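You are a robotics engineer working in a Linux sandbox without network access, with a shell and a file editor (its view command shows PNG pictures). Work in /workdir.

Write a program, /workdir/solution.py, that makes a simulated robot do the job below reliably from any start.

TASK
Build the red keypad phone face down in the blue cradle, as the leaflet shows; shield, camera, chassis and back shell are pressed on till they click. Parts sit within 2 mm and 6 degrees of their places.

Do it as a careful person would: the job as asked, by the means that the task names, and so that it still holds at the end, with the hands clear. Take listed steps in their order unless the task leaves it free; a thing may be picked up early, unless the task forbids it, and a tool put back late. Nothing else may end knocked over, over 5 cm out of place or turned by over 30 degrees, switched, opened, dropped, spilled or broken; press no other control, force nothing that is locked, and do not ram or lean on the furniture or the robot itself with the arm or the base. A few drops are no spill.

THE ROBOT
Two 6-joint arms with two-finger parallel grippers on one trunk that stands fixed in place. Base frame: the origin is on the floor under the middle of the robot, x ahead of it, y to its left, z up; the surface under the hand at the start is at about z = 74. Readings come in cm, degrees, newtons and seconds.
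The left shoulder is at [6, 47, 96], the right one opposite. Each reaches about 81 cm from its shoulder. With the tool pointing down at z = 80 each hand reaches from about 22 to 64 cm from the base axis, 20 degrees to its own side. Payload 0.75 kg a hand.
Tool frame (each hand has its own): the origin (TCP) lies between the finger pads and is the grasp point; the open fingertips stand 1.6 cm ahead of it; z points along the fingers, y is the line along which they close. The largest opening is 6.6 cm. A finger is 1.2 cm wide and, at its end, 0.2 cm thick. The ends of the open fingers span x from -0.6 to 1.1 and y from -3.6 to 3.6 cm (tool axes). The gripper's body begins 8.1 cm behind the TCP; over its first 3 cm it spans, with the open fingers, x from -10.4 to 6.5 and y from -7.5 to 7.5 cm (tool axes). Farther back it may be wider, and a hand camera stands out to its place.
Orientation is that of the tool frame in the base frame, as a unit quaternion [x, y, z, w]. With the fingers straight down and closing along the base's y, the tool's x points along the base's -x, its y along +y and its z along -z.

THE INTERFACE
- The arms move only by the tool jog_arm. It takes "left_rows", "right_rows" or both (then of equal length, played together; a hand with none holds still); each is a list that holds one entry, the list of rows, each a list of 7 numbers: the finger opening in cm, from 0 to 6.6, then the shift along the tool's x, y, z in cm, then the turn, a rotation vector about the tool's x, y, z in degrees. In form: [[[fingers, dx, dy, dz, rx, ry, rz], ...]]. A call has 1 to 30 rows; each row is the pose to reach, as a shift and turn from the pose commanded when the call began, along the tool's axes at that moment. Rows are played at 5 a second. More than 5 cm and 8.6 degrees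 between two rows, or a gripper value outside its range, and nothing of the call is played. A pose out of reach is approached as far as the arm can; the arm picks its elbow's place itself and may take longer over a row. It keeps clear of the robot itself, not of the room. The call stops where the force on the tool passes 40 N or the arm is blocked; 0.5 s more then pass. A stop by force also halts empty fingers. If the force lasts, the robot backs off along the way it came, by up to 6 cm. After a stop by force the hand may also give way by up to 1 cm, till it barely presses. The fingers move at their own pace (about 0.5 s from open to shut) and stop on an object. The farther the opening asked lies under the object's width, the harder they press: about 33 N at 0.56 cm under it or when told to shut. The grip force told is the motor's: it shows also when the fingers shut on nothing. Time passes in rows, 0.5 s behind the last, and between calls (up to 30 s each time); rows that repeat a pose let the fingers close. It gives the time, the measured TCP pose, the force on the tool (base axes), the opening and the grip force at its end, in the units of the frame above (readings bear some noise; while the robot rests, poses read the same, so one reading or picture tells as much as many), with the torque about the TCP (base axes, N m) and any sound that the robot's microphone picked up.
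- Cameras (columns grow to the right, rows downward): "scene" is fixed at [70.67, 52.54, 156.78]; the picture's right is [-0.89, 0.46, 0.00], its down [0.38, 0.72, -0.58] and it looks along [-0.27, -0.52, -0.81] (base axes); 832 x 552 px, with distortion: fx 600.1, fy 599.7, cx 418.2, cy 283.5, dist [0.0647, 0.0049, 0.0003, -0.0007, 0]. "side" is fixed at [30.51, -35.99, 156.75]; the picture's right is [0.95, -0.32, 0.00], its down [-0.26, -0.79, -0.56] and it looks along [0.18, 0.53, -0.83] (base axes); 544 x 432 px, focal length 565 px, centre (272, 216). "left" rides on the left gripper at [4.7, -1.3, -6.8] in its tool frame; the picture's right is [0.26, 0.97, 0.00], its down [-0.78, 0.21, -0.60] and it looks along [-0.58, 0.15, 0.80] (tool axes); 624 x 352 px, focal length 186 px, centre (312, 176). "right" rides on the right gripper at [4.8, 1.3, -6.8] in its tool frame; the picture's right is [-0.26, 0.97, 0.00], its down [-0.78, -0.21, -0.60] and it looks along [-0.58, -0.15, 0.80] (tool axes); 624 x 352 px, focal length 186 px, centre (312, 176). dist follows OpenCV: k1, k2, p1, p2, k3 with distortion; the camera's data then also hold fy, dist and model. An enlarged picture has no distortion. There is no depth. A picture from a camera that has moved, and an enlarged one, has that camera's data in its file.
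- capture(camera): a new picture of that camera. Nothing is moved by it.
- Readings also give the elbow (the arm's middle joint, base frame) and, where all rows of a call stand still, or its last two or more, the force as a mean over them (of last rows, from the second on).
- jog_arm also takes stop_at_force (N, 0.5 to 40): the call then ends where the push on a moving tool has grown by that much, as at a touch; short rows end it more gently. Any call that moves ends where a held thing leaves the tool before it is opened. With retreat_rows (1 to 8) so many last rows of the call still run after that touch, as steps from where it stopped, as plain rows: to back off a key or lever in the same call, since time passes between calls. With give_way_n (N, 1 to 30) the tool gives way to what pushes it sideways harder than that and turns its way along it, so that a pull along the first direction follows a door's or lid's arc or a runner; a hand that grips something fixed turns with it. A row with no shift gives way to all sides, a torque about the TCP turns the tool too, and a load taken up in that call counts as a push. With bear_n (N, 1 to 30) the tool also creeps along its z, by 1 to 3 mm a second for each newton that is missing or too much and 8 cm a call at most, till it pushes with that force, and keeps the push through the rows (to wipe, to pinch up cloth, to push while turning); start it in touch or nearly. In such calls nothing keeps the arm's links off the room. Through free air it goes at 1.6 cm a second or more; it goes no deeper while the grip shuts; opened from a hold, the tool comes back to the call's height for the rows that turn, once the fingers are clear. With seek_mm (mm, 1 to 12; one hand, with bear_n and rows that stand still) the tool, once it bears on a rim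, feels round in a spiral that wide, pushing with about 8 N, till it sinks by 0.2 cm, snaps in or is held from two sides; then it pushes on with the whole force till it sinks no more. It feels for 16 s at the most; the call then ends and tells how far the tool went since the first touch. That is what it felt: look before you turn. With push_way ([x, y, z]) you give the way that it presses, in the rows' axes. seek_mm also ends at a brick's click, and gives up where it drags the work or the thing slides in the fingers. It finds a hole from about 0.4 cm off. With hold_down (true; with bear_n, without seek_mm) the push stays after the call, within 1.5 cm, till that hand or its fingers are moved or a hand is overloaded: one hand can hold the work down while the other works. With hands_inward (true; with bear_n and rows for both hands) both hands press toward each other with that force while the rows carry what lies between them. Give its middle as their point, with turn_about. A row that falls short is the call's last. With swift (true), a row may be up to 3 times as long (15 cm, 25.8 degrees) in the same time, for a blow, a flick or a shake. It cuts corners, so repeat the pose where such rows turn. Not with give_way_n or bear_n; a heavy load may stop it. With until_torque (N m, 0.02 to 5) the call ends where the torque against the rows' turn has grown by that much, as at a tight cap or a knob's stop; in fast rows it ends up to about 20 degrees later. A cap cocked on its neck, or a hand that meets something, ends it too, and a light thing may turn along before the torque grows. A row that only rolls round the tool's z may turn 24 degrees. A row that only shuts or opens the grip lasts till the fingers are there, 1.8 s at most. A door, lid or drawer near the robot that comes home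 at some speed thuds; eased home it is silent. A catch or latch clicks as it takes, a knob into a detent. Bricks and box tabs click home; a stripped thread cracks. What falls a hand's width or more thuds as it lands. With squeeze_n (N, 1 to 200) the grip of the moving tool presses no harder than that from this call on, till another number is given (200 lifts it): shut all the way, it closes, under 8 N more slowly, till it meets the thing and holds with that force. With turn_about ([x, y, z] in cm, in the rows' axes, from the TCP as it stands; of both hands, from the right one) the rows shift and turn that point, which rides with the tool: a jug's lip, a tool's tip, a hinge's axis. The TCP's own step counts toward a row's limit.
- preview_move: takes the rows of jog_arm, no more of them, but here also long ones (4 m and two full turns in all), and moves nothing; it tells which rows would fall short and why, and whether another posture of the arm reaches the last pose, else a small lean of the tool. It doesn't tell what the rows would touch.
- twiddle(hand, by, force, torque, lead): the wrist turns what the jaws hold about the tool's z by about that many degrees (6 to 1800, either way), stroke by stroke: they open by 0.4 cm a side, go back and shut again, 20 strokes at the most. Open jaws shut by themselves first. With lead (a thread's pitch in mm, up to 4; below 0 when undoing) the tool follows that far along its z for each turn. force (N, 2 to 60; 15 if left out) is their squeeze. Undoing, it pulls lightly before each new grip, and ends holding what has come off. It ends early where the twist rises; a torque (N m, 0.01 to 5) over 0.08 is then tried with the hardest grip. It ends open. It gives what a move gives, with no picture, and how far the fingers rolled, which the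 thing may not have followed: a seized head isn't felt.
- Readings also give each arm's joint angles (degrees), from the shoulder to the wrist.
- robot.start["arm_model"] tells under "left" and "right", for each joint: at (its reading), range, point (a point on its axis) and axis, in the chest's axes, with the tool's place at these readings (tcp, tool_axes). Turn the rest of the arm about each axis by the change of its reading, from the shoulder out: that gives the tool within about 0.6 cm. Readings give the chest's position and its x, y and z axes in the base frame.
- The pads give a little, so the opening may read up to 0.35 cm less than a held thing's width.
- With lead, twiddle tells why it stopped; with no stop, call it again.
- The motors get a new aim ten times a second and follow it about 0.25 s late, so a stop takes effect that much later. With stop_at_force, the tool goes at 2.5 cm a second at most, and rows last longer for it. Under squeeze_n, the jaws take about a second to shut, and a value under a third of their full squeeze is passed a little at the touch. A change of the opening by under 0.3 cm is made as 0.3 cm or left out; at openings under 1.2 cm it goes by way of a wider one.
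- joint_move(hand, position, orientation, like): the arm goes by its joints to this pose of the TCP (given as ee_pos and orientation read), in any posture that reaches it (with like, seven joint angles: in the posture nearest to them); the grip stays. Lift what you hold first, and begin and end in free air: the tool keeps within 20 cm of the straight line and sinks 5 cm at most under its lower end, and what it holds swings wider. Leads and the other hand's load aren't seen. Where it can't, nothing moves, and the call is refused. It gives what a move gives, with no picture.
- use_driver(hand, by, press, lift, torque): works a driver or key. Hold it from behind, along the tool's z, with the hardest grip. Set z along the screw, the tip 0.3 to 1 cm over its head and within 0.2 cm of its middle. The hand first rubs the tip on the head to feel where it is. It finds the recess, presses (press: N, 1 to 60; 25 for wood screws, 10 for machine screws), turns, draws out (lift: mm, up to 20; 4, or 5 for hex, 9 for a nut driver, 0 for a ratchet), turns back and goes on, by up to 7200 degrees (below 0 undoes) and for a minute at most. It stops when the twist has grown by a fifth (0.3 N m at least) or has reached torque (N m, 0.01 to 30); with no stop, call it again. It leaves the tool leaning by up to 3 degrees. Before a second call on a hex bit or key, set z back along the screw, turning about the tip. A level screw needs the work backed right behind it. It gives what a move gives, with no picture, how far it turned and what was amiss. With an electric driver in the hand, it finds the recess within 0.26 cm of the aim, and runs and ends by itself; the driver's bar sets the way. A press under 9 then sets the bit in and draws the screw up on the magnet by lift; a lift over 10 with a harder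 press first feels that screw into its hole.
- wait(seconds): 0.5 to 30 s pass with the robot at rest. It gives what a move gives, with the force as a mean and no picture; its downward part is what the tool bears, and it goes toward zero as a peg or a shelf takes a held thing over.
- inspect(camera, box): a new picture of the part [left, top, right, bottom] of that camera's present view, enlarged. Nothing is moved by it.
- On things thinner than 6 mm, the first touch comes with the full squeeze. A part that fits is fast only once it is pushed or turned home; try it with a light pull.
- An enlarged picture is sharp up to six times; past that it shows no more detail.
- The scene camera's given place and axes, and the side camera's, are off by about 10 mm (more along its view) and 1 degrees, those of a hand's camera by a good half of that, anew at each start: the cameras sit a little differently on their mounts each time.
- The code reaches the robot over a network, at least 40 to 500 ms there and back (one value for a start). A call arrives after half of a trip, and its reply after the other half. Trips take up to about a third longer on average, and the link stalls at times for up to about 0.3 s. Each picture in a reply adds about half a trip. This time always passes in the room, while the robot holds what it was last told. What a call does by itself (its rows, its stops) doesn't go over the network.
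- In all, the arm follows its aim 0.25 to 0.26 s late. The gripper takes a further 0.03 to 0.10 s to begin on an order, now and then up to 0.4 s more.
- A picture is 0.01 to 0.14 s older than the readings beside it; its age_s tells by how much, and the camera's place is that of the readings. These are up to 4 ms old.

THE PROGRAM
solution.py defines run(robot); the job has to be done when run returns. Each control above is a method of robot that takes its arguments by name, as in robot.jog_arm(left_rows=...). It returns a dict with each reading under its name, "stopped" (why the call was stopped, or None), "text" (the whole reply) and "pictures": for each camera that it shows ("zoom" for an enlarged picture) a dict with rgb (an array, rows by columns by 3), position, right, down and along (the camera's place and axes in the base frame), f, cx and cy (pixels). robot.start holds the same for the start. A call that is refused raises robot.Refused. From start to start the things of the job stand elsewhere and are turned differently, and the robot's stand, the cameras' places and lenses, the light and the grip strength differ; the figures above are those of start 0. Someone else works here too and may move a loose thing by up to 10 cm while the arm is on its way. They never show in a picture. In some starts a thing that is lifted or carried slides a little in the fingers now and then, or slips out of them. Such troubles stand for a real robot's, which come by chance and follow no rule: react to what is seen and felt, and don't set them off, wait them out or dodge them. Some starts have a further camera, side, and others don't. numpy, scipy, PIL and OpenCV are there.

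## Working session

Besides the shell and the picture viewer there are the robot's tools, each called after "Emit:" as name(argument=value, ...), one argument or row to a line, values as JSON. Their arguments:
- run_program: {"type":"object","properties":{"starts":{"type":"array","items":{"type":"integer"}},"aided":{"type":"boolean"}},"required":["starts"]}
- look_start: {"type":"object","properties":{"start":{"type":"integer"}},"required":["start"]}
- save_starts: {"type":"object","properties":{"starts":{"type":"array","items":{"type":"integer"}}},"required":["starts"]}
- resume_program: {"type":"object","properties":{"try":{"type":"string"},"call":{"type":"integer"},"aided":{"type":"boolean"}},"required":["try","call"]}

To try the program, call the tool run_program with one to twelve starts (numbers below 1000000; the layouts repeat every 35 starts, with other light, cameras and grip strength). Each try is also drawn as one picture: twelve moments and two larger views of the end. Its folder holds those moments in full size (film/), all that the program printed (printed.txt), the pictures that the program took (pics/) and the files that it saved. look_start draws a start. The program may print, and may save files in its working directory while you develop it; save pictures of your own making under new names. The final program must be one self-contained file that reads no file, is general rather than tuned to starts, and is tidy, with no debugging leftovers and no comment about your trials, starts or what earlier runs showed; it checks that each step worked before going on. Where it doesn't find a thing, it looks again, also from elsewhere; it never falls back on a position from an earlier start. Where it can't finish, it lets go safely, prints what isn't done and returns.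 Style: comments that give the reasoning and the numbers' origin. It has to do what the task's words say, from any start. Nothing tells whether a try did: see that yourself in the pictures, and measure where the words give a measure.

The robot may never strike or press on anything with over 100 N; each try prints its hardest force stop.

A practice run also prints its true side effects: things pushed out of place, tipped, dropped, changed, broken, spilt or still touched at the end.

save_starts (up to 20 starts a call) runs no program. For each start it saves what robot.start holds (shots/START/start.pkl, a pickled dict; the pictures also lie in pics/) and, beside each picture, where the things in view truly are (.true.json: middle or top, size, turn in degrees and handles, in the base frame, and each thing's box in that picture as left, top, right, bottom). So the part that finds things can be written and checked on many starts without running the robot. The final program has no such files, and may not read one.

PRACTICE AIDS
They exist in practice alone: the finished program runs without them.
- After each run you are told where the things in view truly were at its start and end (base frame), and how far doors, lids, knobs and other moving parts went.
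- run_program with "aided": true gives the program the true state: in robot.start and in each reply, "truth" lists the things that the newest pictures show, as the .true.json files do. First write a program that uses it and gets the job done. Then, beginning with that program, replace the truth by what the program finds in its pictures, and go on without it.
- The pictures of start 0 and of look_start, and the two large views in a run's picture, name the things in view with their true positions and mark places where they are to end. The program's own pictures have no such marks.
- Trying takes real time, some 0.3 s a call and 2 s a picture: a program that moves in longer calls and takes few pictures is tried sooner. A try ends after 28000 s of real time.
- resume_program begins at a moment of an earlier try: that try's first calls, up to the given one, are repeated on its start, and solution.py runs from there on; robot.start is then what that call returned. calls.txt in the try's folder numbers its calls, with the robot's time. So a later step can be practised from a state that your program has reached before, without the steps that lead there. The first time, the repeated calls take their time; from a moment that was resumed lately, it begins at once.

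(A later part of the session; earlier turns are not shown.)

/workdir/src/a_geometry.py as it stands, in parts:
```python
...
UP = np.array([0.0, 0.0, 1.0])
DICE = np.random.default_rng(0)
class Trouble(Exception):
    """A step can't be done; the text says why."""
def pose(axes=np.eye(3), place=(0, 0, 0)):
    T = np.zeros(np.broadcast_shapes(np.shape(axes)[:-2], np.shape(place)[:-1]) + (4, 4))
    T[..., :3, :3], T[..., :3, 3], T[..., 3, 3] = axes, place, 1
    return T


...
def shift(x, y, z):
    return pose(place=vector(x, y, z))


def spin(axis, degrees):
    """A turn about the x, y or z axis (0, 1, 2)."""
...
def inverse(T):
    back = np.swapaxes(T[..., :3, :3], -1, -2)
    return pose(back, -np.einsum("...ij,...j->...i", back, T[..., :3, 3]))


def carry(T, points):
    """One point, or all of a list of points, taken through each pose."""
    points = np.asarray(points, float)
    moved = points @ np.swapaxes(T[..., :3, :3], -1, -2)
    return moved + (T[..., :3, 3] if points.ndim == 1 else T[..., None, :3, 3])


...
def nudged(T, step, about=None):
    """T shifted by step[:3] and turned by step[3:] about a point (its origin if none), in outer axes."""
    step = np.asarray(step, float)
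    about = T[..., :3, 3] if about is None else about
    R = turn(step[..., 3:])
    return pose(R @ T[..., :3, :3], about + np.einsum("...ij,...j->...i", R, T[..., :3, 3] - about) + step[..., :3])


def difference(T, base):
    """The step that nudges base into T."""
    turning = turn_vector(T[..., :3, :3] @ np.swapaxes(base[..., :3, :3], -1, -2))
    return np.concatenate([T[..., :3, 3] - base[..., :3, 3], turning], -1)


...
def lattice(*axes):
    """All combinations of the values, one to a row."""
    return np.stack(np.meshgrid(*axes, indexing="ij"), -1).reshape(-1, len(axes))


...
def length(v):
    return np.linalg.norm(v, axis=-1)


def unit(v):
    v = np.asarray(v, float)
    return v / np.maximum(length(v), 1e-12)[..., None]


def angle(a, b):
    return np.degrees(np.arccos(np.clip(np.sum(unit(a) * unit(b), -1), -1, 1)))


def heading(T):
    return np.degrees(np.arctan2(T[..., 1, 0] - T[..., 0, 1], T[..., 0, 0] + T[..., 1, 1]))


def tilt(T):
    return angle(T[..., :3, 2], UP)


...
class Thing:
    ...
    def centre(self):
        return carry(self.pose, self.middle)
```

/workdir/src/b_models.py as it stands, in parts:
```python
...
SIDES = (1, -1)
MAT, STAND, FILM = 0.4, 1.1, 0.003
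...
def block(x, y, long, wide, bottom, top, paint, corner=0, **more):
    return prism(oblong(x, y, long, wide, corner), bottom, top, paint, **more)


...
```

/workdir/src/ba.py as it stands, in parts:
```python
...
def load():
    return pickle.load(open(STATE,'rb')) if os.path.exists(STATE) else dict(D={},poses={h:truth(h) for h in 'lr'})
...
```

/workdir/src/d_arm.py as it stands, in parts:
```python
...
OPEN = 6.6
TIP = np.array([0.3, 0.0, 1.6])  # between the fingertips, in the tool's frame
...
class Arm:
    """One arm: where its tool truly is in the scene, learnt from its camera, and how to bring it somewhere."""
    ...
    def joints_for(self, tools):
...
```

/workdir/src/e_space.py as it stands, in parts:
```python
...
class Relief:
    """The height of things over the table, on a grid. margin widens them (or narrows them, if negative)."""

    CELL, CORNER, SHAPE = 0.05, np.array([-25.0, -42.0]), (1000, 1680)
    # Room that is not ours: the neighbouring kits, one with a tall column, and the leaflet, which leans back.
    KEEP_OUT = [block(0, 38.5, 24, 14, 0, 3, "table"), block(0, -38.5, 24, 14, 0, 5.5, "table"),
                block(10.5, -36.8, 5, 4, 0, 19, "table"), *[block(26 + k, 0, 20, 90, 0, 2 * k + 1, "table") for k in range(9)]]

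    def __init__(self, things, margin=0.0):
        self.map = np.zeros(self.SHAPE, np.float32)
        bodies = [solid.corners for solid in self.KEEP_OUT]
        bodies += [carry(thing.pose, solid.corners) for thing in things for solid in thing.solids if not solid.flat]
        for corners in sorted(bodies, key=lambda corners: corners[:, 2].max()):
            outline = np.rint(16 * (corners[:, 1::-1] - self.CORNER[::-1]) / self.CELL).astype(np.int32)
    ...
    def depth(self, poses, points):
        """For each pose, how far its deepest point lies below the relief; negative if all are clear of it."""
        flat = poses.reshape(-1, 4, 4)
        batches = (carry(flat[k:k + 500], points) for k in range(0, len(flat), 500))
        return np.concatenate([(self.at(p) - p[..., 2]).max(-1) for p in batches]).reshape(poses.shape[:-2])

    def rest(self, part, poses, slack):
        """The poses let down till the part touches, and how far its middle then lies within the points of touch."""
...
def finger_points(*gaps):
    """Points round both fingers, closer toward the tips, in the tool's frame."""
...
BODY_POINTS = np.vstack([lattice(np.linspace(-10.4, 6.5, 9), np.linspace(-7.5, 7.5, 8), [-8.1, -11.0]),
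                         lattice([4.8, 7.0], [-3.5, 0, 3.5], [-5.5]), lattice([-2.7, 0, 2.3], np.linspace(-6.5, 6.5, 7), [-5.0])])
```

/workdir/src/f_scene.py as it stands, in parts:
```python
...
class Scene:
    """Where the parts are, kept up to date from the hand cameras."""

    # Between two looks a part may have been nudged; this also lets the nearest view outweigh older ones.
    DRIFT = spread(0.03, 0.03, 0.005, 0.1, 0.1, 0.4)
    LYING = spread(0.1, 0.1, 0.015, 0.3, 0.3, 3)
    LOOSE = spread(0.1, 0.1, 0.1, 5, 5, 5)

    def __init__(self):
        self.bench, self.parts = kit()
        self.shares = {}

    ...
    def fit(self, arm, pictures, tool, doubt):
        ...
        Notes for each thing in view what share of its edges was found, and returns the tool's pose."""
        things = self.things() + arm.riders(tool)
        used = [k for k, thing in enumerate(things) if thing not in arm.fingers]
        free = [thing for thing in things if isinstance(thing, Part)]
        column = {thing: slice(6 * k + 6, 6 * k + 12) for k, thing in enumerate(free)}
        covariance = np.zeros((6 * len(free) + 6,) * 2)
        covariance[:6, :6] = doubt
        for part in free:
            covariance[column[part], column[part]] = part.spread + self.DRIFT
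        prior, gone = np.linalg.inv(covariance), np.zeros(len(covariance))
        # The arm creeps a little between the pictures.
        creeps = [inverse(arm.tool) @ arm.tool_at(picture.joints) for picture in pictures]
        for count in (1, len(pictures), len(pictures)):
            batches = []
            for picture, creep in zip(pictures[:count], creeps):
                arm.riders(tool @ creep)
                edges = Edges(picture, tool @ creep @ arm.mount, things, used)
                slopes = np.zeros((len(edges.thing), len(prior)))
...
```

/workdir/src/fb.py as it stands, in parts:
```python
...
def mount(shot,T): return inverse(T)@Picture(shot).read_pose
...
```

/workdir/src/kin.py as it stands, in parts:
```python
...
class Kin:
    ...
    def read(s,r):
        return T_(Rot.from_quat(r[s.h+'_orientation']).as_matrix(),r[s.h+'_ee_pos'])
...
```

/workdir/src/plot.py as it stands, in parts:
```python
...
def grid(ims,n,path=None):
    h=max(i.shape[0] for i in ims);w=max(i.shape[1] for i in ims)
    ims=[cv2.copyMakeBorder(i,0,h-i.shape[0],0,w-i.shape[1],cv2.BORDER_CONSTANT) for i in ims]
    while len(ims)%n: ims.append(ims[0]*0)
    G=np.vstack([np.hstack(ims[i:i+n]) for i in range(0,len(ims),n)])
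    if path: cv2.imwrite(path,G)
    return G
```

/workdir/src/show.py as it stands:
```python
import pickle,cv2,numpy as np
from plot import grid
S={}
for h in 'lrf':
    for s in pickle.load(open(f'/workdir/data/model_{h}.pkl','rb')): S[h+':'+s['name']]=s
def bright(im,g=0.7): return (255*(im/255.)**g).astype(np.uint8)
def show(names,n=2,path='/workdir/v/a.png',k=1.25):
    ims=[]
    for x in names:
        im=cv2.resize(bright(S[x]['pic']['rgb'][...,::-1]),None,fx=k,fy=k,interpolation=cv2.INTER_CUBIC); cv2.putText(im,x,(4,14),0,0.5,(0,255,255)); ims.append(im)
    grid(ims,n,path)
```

View /workdir/v/a.png

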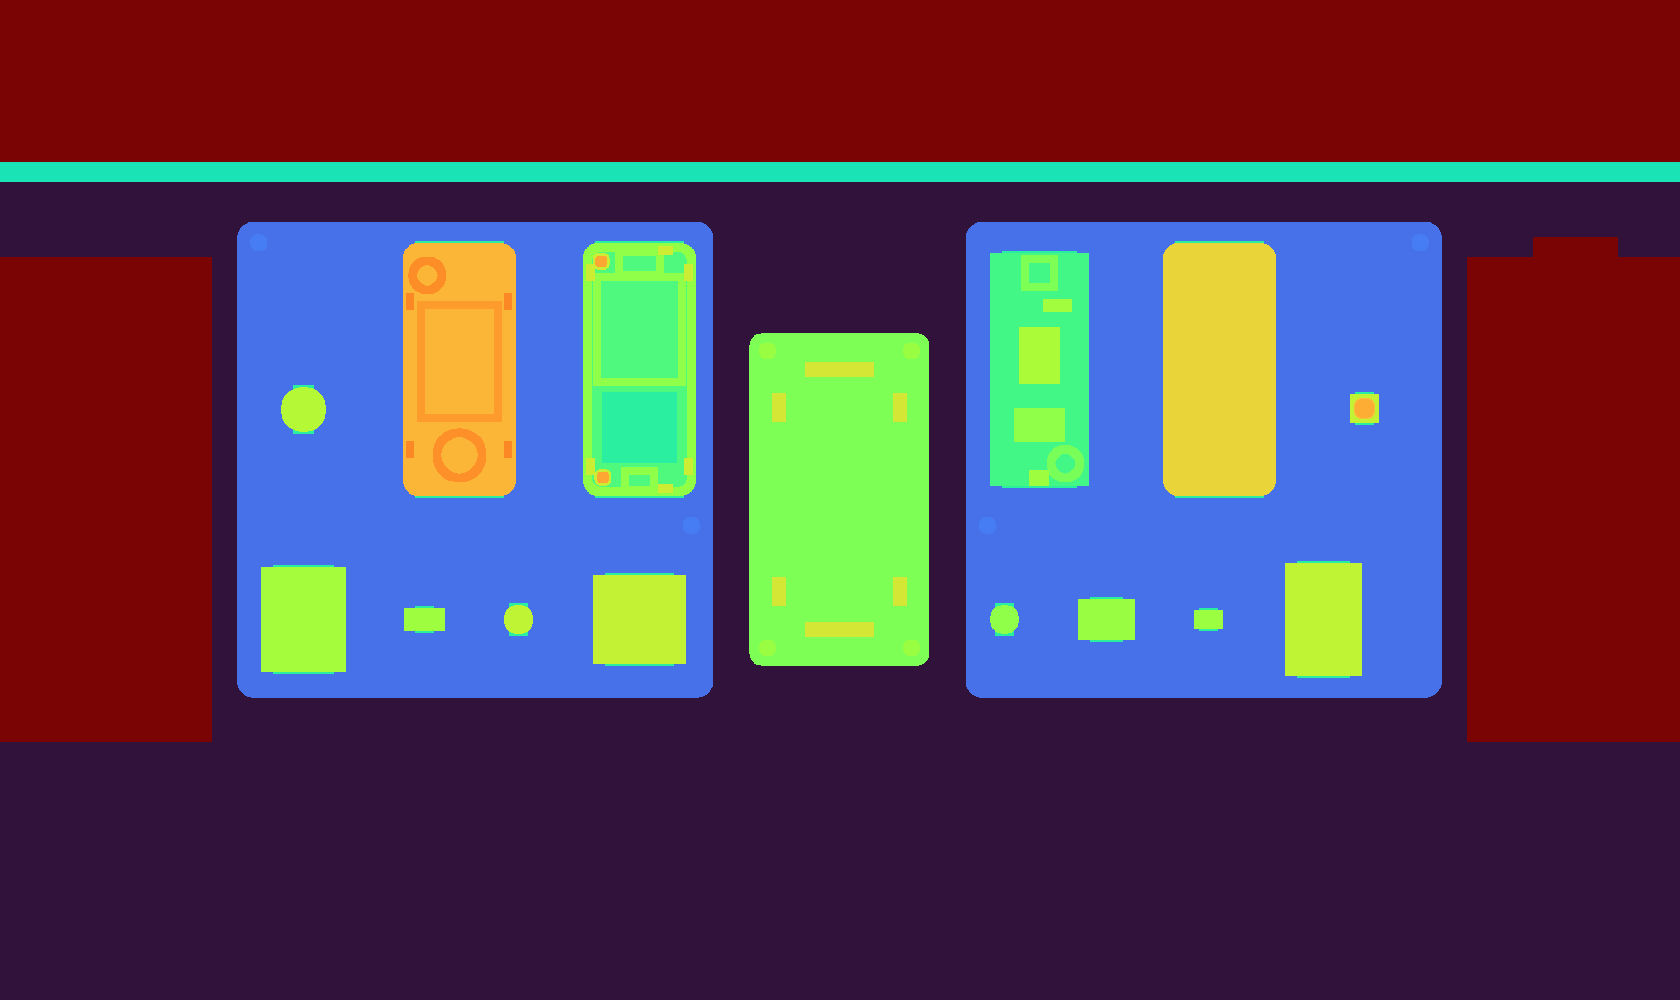

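```bash
cd /workdir/src; python3 - <<'E'
s=open('e_space.py').read()
s=s.replace('block(0, 38.5, 24, 14, 0, 3, "table"), block(0, -38.5, 24, 14, 0, 5.5, "table")','block(2, 38.5, 24, 14, 0, 3, "table"), block(2, -38.5, 24, 14, 0, 5.5, "table")')
open('e_space.py','w').write(s)
s=open('f_scene.py').read()
s=s.replace('''            covariance[column[part], column[part]] = part.spread + self.DRIFT
''','''            near = length(part.centre() - tool[:3, 3]) < 6 + part.size[0] / 2
            covariance[column[part], column[part]] = part.spread + self.DRIFT * (1 if near else 0.05)
''').replace("# Between two looks a part may have been nudged;","# Between two looks a part near the hand may have been nudged;")
open('f_scene.py','w').write(s)
E
cat > g_plan.py <<'E'
from f_scene import *

# ---------------------------------------------------------------- planning
# Each choice gets a cost: about 1 for a mild drawback, infinite where it can't be done.

DOWN = spin(1, 180)  # the tool pointing down and closing along y
SPARE = 0.36  # the least opening beyond a part's width: the gripper makes no change under 0.3 cm
TIP_CORNERS = np.array([[-0.19, 0, 1.6], [0.82, 0, 1.6]])


def above(T, height):
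    return shift(0, 0, height) @ T


def leaning(way, pitch):
    """The tool with its closing line level, turned to a heading and with its tips swung that way."""
    return spin(2, way) @ spin(1, -np.asarray(pitch)) @ DOWN


def grip_width(part, grasps):
    return np.ptp(grasps[..., :3, 1] @ part.body.corners.T, axis=-1)


def grasps_for(part, at):
    """Tool poses in the part's frame that pinch it as it lies at a pose, and how poor each hold is."""
    pad = lattice(np.arange(-0.4, 1, 0.06), [0], np.arange(0.03, 0.6, 0.06))
    pad = pad[(pad[:, 0] > -0.19 - 0.36 * pad[:, 2]) & (pad[:, 0] < 0.82 + 0.2 * pad[:, 2])] * [1, 1, -1] + [0, 0, 1.6]
    grasps, costs = [], []
    for way in range(0, 360, 90 if part.period else 20):
        corners, up = carry(spin(2, -way), part.body.corners), (at @ spin(2, way))[2, :3]
        width = np.ptp(corners[:, 1])
        if width > OPEN - 0.8 or abs(up[1]) > 0.65:
            continue
        # The flat stretch of the side that a finger meets, and the part as seen along the closing line, with up up.
        side = corners[corners[:, 1] > width / 2 - 0.05]
        level = spin(1, np.degrees(np.arctan2(up[0], up[2])))
        outline = carry(inverse(level), side)
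        low, high = outline.min(0), outline.max(0)
        half = max((high[0] - low[0]) / 2 - 0.3, 0.12)
        bites = [bite for bite in (0.17, 0.22, 0.28, 0.35, 0.45, 0.6, 0.8) if bite < high[2] - low[2] + 0.05]
        pitch, bite, along = lattice(np.arange(-42, 43, 4), bites, np.linspace(-half, half, 2 * int(half / 0.9) + 3)).T
        tools = leaning(0, pitch)
        tools[:, 2, 3] = high[2] - bite - carry(tools, TIP_CORNERS)[..., 2].min(1)
        pads = carry(tools, pad)
        low_enough = pads[..., 2] < high[2]
        tools[:, 0, 3] = (low[0] + high[0]) / 2 + along - np.sum(pads[..., 0] * low_enough, 1) / low_enough.sum(1)
        tools = level @ tools
        pads = carry(tools, pad)[..., ::2]
        touch = np.all((pads > side.min(0)[::2]) & (pads < side.max(0)[::2]), -1)
        area = touch.sum(1) * 0.06 ** 2
        lever = np.sum(pads[..., 0] * touch, 1) / np.maximum(touch.sum(1), 1)
        cost = 1.5 * np.log(0.2 / np.clip(area, 1e-3, 0.2)) + (lever / min(4, part.size[0] / 1.5)) ** 2 + (up[1] / 0.3) ** 2
        grasps.append((spin(2, way) @ tools)[area > 0.03])
        costs.append(cost[area > 0.03])
    return (np.concatenate(grasps), np.concatenate(costs)) if grasps else (np.zeros((0, 4, 4)), np.zeros(0))


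def some_of(costs, count):
    """Indices of a varied choice among the possible ones, cheap ones more often."""
    order = np.argsort(costs + 1.5 * DICE.gumbel(size=len(costs)))[:count]
    return order[np.isfinite(costs[order])]


class Planner:
    """Weighs the ways to handle one part among the things that lie around it."""

    def __init__(self, scene, part):
        self.scene, self.part = scene, part
        things = scene.things(part)
        self.tight, self.roomy, self.wide = (Relief(things, margin) for margin in (0.05, 0.25, 1.2))

    def posture(self, arm, tools, least=1.5):
        """Cost of the arm's posture and of the camera's slant; the gripper's body must be clear."""
        room = np.minimum(arm.room(tools), arm.room(above(tools, 3)))
        slant = angle(tools[..., :3, :3] @ (TIP - arm.mount[:3, 3]), -UP)
        costs = np.where((room > least) & (tilt(tools) > 130), (np.maximum(10 - room, 0) / 6) ** 2 + (slant / 50) ** 2, np.inf)
        able = np.isfinite(costs)
        if able.any():
            costs[able] += np.where(self.wide.depth(tools[able], BODY_POINTS) < -0.3, 0, np.inf)
        return costs

    def overlap(self, relief, tools, widths, spare=SPARE):
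        """How much too low the fingers are for closing or opening at these poses."""
        depths, widths = np.zeros(len(tools)), np.round(widths, 1)
        for width in np.unique(widths):
            depths[widths == width] = relief.depth(tools[widths == width], finger_points(width, width + spare))
        return depths

    def handling(self, arm, places, grasps, picking, least=1.5):
        """Cost of picking the part up at poses, or of putting it down there."""
        tools = places @ grasps
        costs = self.posture(arm, tools, least)
        able = np.isfinite(costs)
        tools, widths = tools[able], np.broadcast_to(grip_width(self.part, grasps), able.shape)[able]
        low = self.overlap(self.tight, tools, widths)
        if picking:
            cramped = self.overlap(self.roomy, tools, widths) > 0
            costs[able] += np.where(low < -0.03, cramped + (np.maximum(low + 0.1, 0) / 0.08) ** 2, np.inf)
        else:
            # The fingers may stop on a pocket's wall, as long as the part is already well inside it.
            costs[able] += np.where(low < 0.13, (np.maximum(low + 0.03, 0) / 0.09) ** 2, np.inf)
        return costs

    def seats(self):
        goal = self.part.goal()
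        return goal[None] if self.part.period else goal @ spin(2, np.arange(0, 360, 20))

    def seating(self, arm, grasps, least=1.5):
        """For each grasp: the cost of setting the part in its place, and the turn of it that does best."""
        costs = self.handling(arm, self.seats()[:, None], grasps, False, least)
        return costs.min(0), self.seats()[costs.argmin(0)]

    def spots(self, count):
        """Free places on the mats and the empty stands where the part would lie flat and firmly."""
        part, tries = self.part, 1500
        places = shift(DICE.uniform(-9, 11, tries), DICE.uniform(7, 24, tries) * DICE.choice(SIDES, tries), 0)
        places = places @ spin(2, DICE.uniform(-180, 180, tries))
        bench = Relief([self.scene.bench])
        places, margin = map(np.concatenate, zip(*(bench.rest(part, some, 0.03) for some in np.split(places, 10))))
        places = places[(margin > 0.2 * part.size[:2].min()) & (places[:, 2, 3] < STAND + 0.01)]
        places = places[(self.wide if part.size[0] < 3 else self.roomy).depth(places, part.points) < 0.01]
        return places[:count]

    def turnings(self, grasps):
        """For each grasp: the attitude in which the part is best let go, and the quarter turns that it will then
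        still lack to be upright. The hand leans 34 degrees at most; from 22 degrees the part falls flat by itself."""
        attitudes = leaning(0, np.arange(-34, 35, 2))[:, None] @ inverse(grasps)
        up = attitudes[..., 2, :3]
        askew = np.degrees(np.arccos(np.clip(np.abs(up).max(-1), 0, 1)))
        lacking = np.where(np.abs(up).argmax(-1) == 2, 1 - np.sign(up[..., 2]), 1)
        costs = 8 * lacking + (askew / 14) ** 2 + 20 * (askew > 23)
        best = costs.argmin(0), np.arange(len(grasps))
        attitudes = pose(attitudes[best][:, :3, :3])
        attitudes = spin(2, -heading(attitudes)) @ attitudes
        middles, lowest = carry(attitudes, self.part.middle), carry(attitudes, self.part.corners)[..., 2].min(1)
        return shift(-middles[:, 0], -middles[:, 1], -lowest) @ attitudes, lacking[best], costs[best]

    def detour(self, arms, choices):
        """The best way to lay the part down for a fresh hold, for a part that is askew or out of one arm's reach.
        choices holds (arm, grasps, costs); the answer is (cost, arm, grasp, place)."""
        grasps, holds = grasps_for(self.part, np.eye(4))
        finishes = []
        for arm in arms:
            few = some_of(holds, 2500 // len(self.seats()) * 2)
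            costs = holds[few] + self.seating(arm, grasps[few])[0]
            chosen = some_of(costs, 60)
            finishes.append((arm, grasps[few][chosen], costs[chosen]))
        best = (np.inf, None, None, None)
        for attempt in range(8):
            spots = self.spots(70)[:, None]
            onward = np.min([np.min(costs + self.handling(arm, spots, last, True), 1, initial=np.inf)
                             for arm, last, costs in finishes], 0)
            for arm, first, costs in choices:
                attitudes, lacking, turning = self.turnings(first)
                chosen = some_of(costs + turning, 50)
                places, first = spots @ attitudes[chosen], first[chosen]
                # A part that stays on its side is next taken with the hand leaning the other way.
                mirrored = nudged(places @ first, np.r_[0, 0, 0, 0, 0, 180], places[..., :3, 3])
                again = np.min([self.posture(other, mirrored) for other in arms], 0) if lacking[chosen].any() else 0
                totals = (costs + turning)[chosen] + self.handling(arm, places, first, False)
                totals = totals + np.where(lacking[chosen] > 0, again, np.minimum(onward[:, None], 40))
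                if totals.size and totals.min() < best[0]:
                    at = np.unravel_index(totals.argmin(), totals.shape)
                    best = (totals[at], arm, first[at[1]], places[at])
            if attempt and best[0] < 30:
                break
        return best

    def first_hold(self, arms, shunned):
        """The arm and the grasp with which to pick the part up. shunned holds tool poses that have failed."""
        part = self.part
        grasps, holds = grasps_for(part, part.pose)
        for tool in shunned:
            off = difference(part.pose @ grasps, tool)
            holds = holds + 3 * np.exp(-length(off[:, :3]) - length(off[:, 3:]) / 20)
        choices, best = [], (np.inf, None, None)
        for arm in arms:
            costs = holds + self.handling(arm, part.pose, grasps, True)
            chosen = some_of(costs, 6000 // len(self.seats()))
            if len(chosen):
                choices.append((arm, grasps[chosen], costs[chosen]))
                totals = costs[chosen] + self.seating(arm, grasps[chosen])[0]
                best = min(best, (totals.min(), arm, grasps[chosen][totals.argmin()]), key=lambda entry: entry[0])
        # A detour costs twice the handling, so it is worth looking for only where the direct way is poor.
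        if best[0] > 9 and choices:
            best = min(best, self.detour(arms, choices)[:3], key=lambda entry: entry[0])
        if not np.isfinite(best[0]):
            raise Trouble(f"no hand can take hold of the {part.name} where it lies")
        return best[1:]

    def push(self, arms, point):
        """The arm and the tool pose for pressing on a point with the lowest edge of the shut fingertips."""
        way, pitch = lattice(np.arange(0, 360, 10), np.arange(-40, 41, 4)).T
        edges = TIP_CORNERS.mean(0) + np.clip(pitch / 8, -1, 1)[:, None] * np.diff(TIP_CORNERS, axis=0) / 2
        tools = pose(place=point) @ leaning(way, pitch) @ pose(place=-edges)
        cramped = self.roomy.depth(tools, finger_points(0)) > -0.1
        costs = np.array([self.posture(arm, tools) + (pitch / 20) ** 2 + 5 * cramped for arm in arms])
        which, best = np.unravel_index(costs.argmin(), costs.shape)
        if not np.isfinite(costs[which, best]):
            raise Trouble(f"no hand can press on the {self.part.name}")
        return arms[which], tools[best], edges[best]

    def viewpoint(self, arm, point, distance, whim):
        """A tool pose from which a point shows clear of the fingers, nearly from above; and its cost."""
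        aim = carry(arm.mount, distance * unit([0, -0.35, 1]))
        tools = pose(place=point) @ leaning(*lattice(np.arange(0, 360, 15), np.arange(-40, 41, 10)).T) @ pose(place=-aim)
        slant = angle(tools[:, :3, :3] @ (aim - arm.mount[:3, 3]), -UP)
        clear = self.wide.depth(tools, np.vstack([BODY_POINTS, finger_points(OPEN)[::5]])) < -3
        costs = ((slant - 18) / 15) ** 2 + length(arm.joints_for(tools) - arm.joints) / 100 + whim * DICE.random(len(tools))
        costs = np.where(clear & (arm.room(tools) > 5), costs, np.inf)
        return costs.min(), tools[costs.argmin()]
E
cat > /tmp/tplan.py <<'E'
import sys,pickle,json,glob,time; sys.path.insert(0,'/workdir/src')
from g_plan import *
np.set_printoptions(precision=2,suppress=True,linewidth=200)
NAMES={'front housing':'housing','display module':'display','rubber keypad':'keypad','earpiece capsule':'earpiece','blue microphone':'microphone','green main board':'board','processor shield':'shield','camera module':'camera','brass buzzer motor':'buzzer','grey chassis':'chassis','round loudspeaker':'loudspeaker','white torch lamp':'lamp','yellow battery':'battery','red back shell':'shell'}
def setup(s):
    class R: start=pickle.load(open(f'/workdir/shots/{s}/start.pkl','rb'))
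    T={}
    for f in glob.glob(f'/workdir/shots/{s}/pics/*.true.json'):
        for t in json.load(open(f))['things']:
            if t['name'] in NAMES: T[NAMES[t['name']]]=t
    h=T['housing']['centre']; o=np.array([min((46.5,51.5),key=lambda v:abs(v+6.5-h[0])),min((12,7,2,-3),key=lambda v:abs(v+10-h[1])),74])
    S=Scene(); arms=[Arm(R,h) for h in ('left','right')]
    for a in arms: a.base=shift(*o); a.errors[6:12]=DICE.normal(0,3,6)
    for p in S.parts:
        p.known=True
        if p.name in T: t=T[p.name]; p.pose=shift(*(np.r_[t['centre'][:2],t['foot_top_z'][0]]-o))@spin(2,t['yaw']+90)
    return S,arms,o
def desc(P,arm,T,g):
    t=T@g; z=t[:3,2]; return f"{arm.hand[0]} lean{180-tilt(t):3.0f} room{float(arm.room(t)):4.1f} x{carry(g,TIP)[0]:4.1f} z{carry(g,TIP_CORNERS)[:,2].min():.2f} w{grip_width(P.part,g):.1f}"
if __name__=='__main__':
  for s in map(int,sys.argv[1:]):
    S,arms,o=setup(s); print('start',s,o)
    for p in S.parts:
        t0=time.process_time(); txt=''
        for n in range(4):
            P=Planner(S,p)
            try: arm,g=P.first_hold(arms,[])
            except Trouble as e: txt+=str(e); break
            c,seat=P.seating(arm,g[None]); txt+=desc(P,arm,p.pose,g)
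            if np.isfinite(c[0]): txt+=f' seat{c[0]:.1f}'; break
            c,_,_,pl=P.detour(arms,[(arm,g[None],np.zeros(1))]); txt+=f' ->{c:.1f} {pl[:3,3].round(1)} {heading(pl):.0f}| '; p.pose=pl
        p.pose=p.goal()
        if p.clicks: a,t,e=P.push(arms,carry(p.pose,[0,0,p.high[2]])); txt+=f' push {a.hand[0]} {180-tilt(t):.0f}'
        print(f' {p.name[:8]:8} {time.process_time()-t0:.1f}s',txt)
E
python3 /tmp/tplan.py 0 3 5
```

```text
start 0 [46.5 12.  74. ]
 housing  0.2s l lean 22 room18.1 x 0.3 z0.00 w5.4 seat0.1
 display  0.2s l lean  6 room11.7 x 0.1 z0.19 w4.0 seat0.4
 keypad   0.2s l lean  6 room32.6 x-0.1 z0.34 w4.4 seat0.4
 earpiece 0.1s l lean  2 room28.6 x-0.1 z0.22 w1.8 seat0.3
 micropho 1.1s r lean 26 room 7.1 x-0.5 z0.16 w1.2 ->1.8 [ -8.9 -16.7   0.4] 146| l lean 22 room16.9 x-0.5 z0.16 w1.2 seat0.6
 board    0.2s l lean 38 room 8.8 x-0.4 z-0.26 w4.7 seat0.2
 shield   0.2s l lean 22 room14.4 x 0.3 z0.01 w2.6 seat0.1 push l 4
 camera   1.0s r lean 22 room18.9 x 0.0 z0.26 w1.2 ->0.2 [ -6.8 -10.7   0.4] 100| l lean 22 room22.2 x-0.3 z0.19 w1.2 seat0.1 push l 4
 buzzer   0.5s l lean  2 room 9.0 x 0.1 z0.15 w1.2 seat0.6
 chassis  0.5s l lean 22 room10.4 x 0.2 z0.47 w5.4 seat0.0 push l 4
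 loudspea 0.7s l lean 30 room25.0 x 0.4 z0.21 w2.0 seat0.0
 lamp     0.7s l lean 30 room34.9 x-0.2 z0.18 w1.2 seat0.1
 battery  0.3s l lean 42 room 9.0 x 0.0 z0.17 w5.4 seat0.1
 shell    2.5s r lean 30 room16.8 x 1.0 z0.15 w5.4 ->0.1 [ -2.1 -16.8   1.1] -19| l lean 30 room11.1 x 0.3 z0.30 w5.4 seat0.0 push l 4
start 3 [51.5 -3.  74. ]
 housing  0.1s l lean 42 room13.3 x-2.7 z0.00 w5.4 seat1.3
 display  1.0s l lean 22 room 9.0 x 1.0 z0.06 w4.0 ->2.2 [2.2 8.8 1.1] -52| r lean 38 room 8.2 x-0.0 z0.19 w5.0 seat0.2
 keypad   0.2s l lean 42 room23.5 x-0.8 z0.34 w4.4 seat0.9
 earpiece 0.7s l lean 10 room10.4 x-0.1 z0.11 w1.8 ->2.5 [-6.6 11.4  1.1] 74| r lean 38 room12.8 x 0.4 z0.17 w1.8 seat0.7
 micropho 0.1s r lean 22 room 8.6 x 0.5 z0.16 w1.2 seat0.6
 board    0.1s r lean 22 room17.2 x-0.5 z-0.26 w4.7 seat0.2
 shield   0.2s r lean 14 room28.4 x 0.0 z0.08 w1.8 seat0.2 push r 12
 camera   0.1s no hand can take hold of the camera where it lies push r 24
 buzzer   0.4s r lean 22 room14.1 x 0.3 z0.15 w1.2 seat0.3
 chassis  0.4s l lean 42 room13.1 x-2.7 z0.47 w5.4 seat0.9 push r 16
 loudspea 0.5s l lean 22 room13.2 x 0.3 z0.21 w2.0 seat0.1
 lamp     0.6s l lean 34 room 9.5 x 0.1 z0.25 w1.2 seat0.8
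 battery  0.3s r lean 22 room22.9 x-0.0 z0.17 w5.4 seat0.2
 shell    0.4s r lean 30 room10.6 x 0.3 z0.15 w5.4 seat0.0 push r 16
start 5 [51.5  7.  74. ]
 housing  0.2s l lean 22 room12.0 x-0.5 z0.00 w5.4 seat0.2
 display  0.2s l lean 42 room14.9 x 0.4 z0.19 w4.0 seat0.3
 keypad   0.2s l lean 10 room24.3 x-0.5 z0.34 w4.4 seat0.4
 earpiece 0.1s l lean 42 room 9.1 x 0.3 z0.17 w1.8 seat1.1
 micropho 0.8s r lean 10 room15.8 x 0.0 z0.10 w0.7 ->8.0 [ -6.9 -16.1   0.4] -55| l lean 42 room 3.7 x 0.5 z0.16 w1.2 seat2.6
 board    1.7s r lean 38 room 7.6 x-1.9 z-0.26 w4.7 ->1.2 [-3.6 -9.1  1.5] -18| l lean 38 room 9.4 x-1.5 z-0.24 w4.7 seat0.1
 shield   0.1s r lean 38 room13.2 x-0.0 z0.08 w1.8 seat1.6 push l 8
 camera   1.8s r lean 14 room17.6 x-0.0 z0.09 w1.2 ->4.1 [-2.7 -9.8  0.4] -84| r lean 30 room12.7 x-0.3 z0.09 w1.2 ->1.4 [ -2.2 -10.5   0.4] -129| l lean 38 room 5.7 x 0.0 z0.19 w1.2 seat0.6 push l 24
 buzzer   0.2s r lean 30 room14.5 x 0.4 z0.15 w1.2 seat0.3
 chassis  0.5s l lean 30 room11.7 x 0.3 z0.32 w5.4 seat0.0 push l 16
 loudspea 0.6s l lean 10 room 8.9 x-0.1 z0.21 w2.0 seat0.2
 lamp     0.6s l lean 30 room10.4 x-0.3 z0.18 w1.2 seat0.1
 battery  1.4s r lean 22 room14.2 x-0.0 z0.17 w5.4 ->0.3 [-8.9 -7.8  0.4] 83| l lean 30 room 9.5 x 0.0 z0.17 w5.4 seat0.0
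 shell    2.1s r lean 22 room11.0 x 0.2 z0.15 w5.4 ->2.6 [ -1.1 -16.6   1.1] -44| l lean 42 room 4.9 x-3.5 z0.30 w5.4 seat0.1 push l 12
```

```bash
cd /workdir/src; python3 - <<'E'
from show import *
ims=[]
for k in ('f:y0_0','f:x0_0','f:d0_0','f:d1.5_0'):
    ims.append(cv2.putText(bright(S[k]['pic']['rgb'][...,::-1],.45),k,(4,14),0,.5,(0,255,255)))
import glob
for s,box in ((26,(330,200,682,400)),(32,(250,160,602,360)),(21,(400,0,752,200)),(6,(100,20,452,220))):
    im=cv2.imread(glob.glob(f'/workdir/shots/{s}/pics/*scene.png')[0])[box[1]:box[3]+70,box[0]:box[2]+120]
    ims.append(cv2.resize(bright(im,.45),(624,352)))
grid(ims,2,'/workdir/v/a.png')
E
cd /workdir/src; python3 - <<'E'
exec(open('/tmp/tplan.py').read().split("if __name__")[0])
for s in range(35):
    S,arms,o=setup(s); p=S.parts[7]; print(s,o[:2],p.pose[:2,3],end=' | ')
E
```

```text
0 [46.5 12. ] [  7.6 -27. ] | 1 [46.5 -3. ] [  5.4 -24.6] | 2 [46.5 12. ] [  3.9 -24.9] | 3 [51.5 -3. ] [ 10.3 -26. ] | 4 [46.5 12. ] [  5.4 -24.3] | 5 [51.5  7. ] [  0.2 -26.8] | 6 [51.5  2. ] [  8.7 -27. ] | 7 [51.5  2. ] [  0.5 -26. ] | 8 [46.5  7. ] [  3.9 -27.3] | 9 [51.5  7. ] [ -0.6 -25.2] | 10 [46.5  7. ] [  1.1 -26.1] | 11 [46.5  7. ] [ -3.1 -17.4] | 12 [51.5  2. ] [  3.6 -24.7] | 13 [51.5  2. ] [  6.8 -27.1] | 14 [46.5  2. ] [ -2.1 -20. ] | 15 [46.5  7. ] [ -0.8 -27.6] | 16 [46.5 12. ] [  9.5 -24.5] | 17 [51.5  2. ] [  8.8 -25.8] | 18 [51.5  2. ] [  7.7 -24.7] | 19 [51.5  7. ] [ -3.1 -19.5] | 20 [51.5 -3. ] [ -2.7 -16.9] | 21 [51.5 12. ] [  1.4 -26.1] | 22 [51.5  2. ] [  3.5 -25. ] | 23 [46.5  7. ] [ 10.7 -25.8] | 24 [46.5  7. ] [  8.9 -27. ] | 25 [46.5 12. ] [  1.3 -26.1] | 26 [46.5  2. ] [  4.2 -24.9] | 27 [46.5  7. ] [  3.6 -25.2] | 28 [46.5  7. ] [ -0.9 -25.8] | 29 [46.5  7. ] [  1.4 -26.6] | 30 [51.5 -3. ] [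  5.8 -25. ] | 31 [46.5  2. ] [ -0.1 -25.5] | 32 [46.5  2. ] [ -3.2 -19.5] | 33 [51.5  2. ] [  5.  -24.9] | 34 [46.5  2. ] [  9.3 -26.9] | 
```

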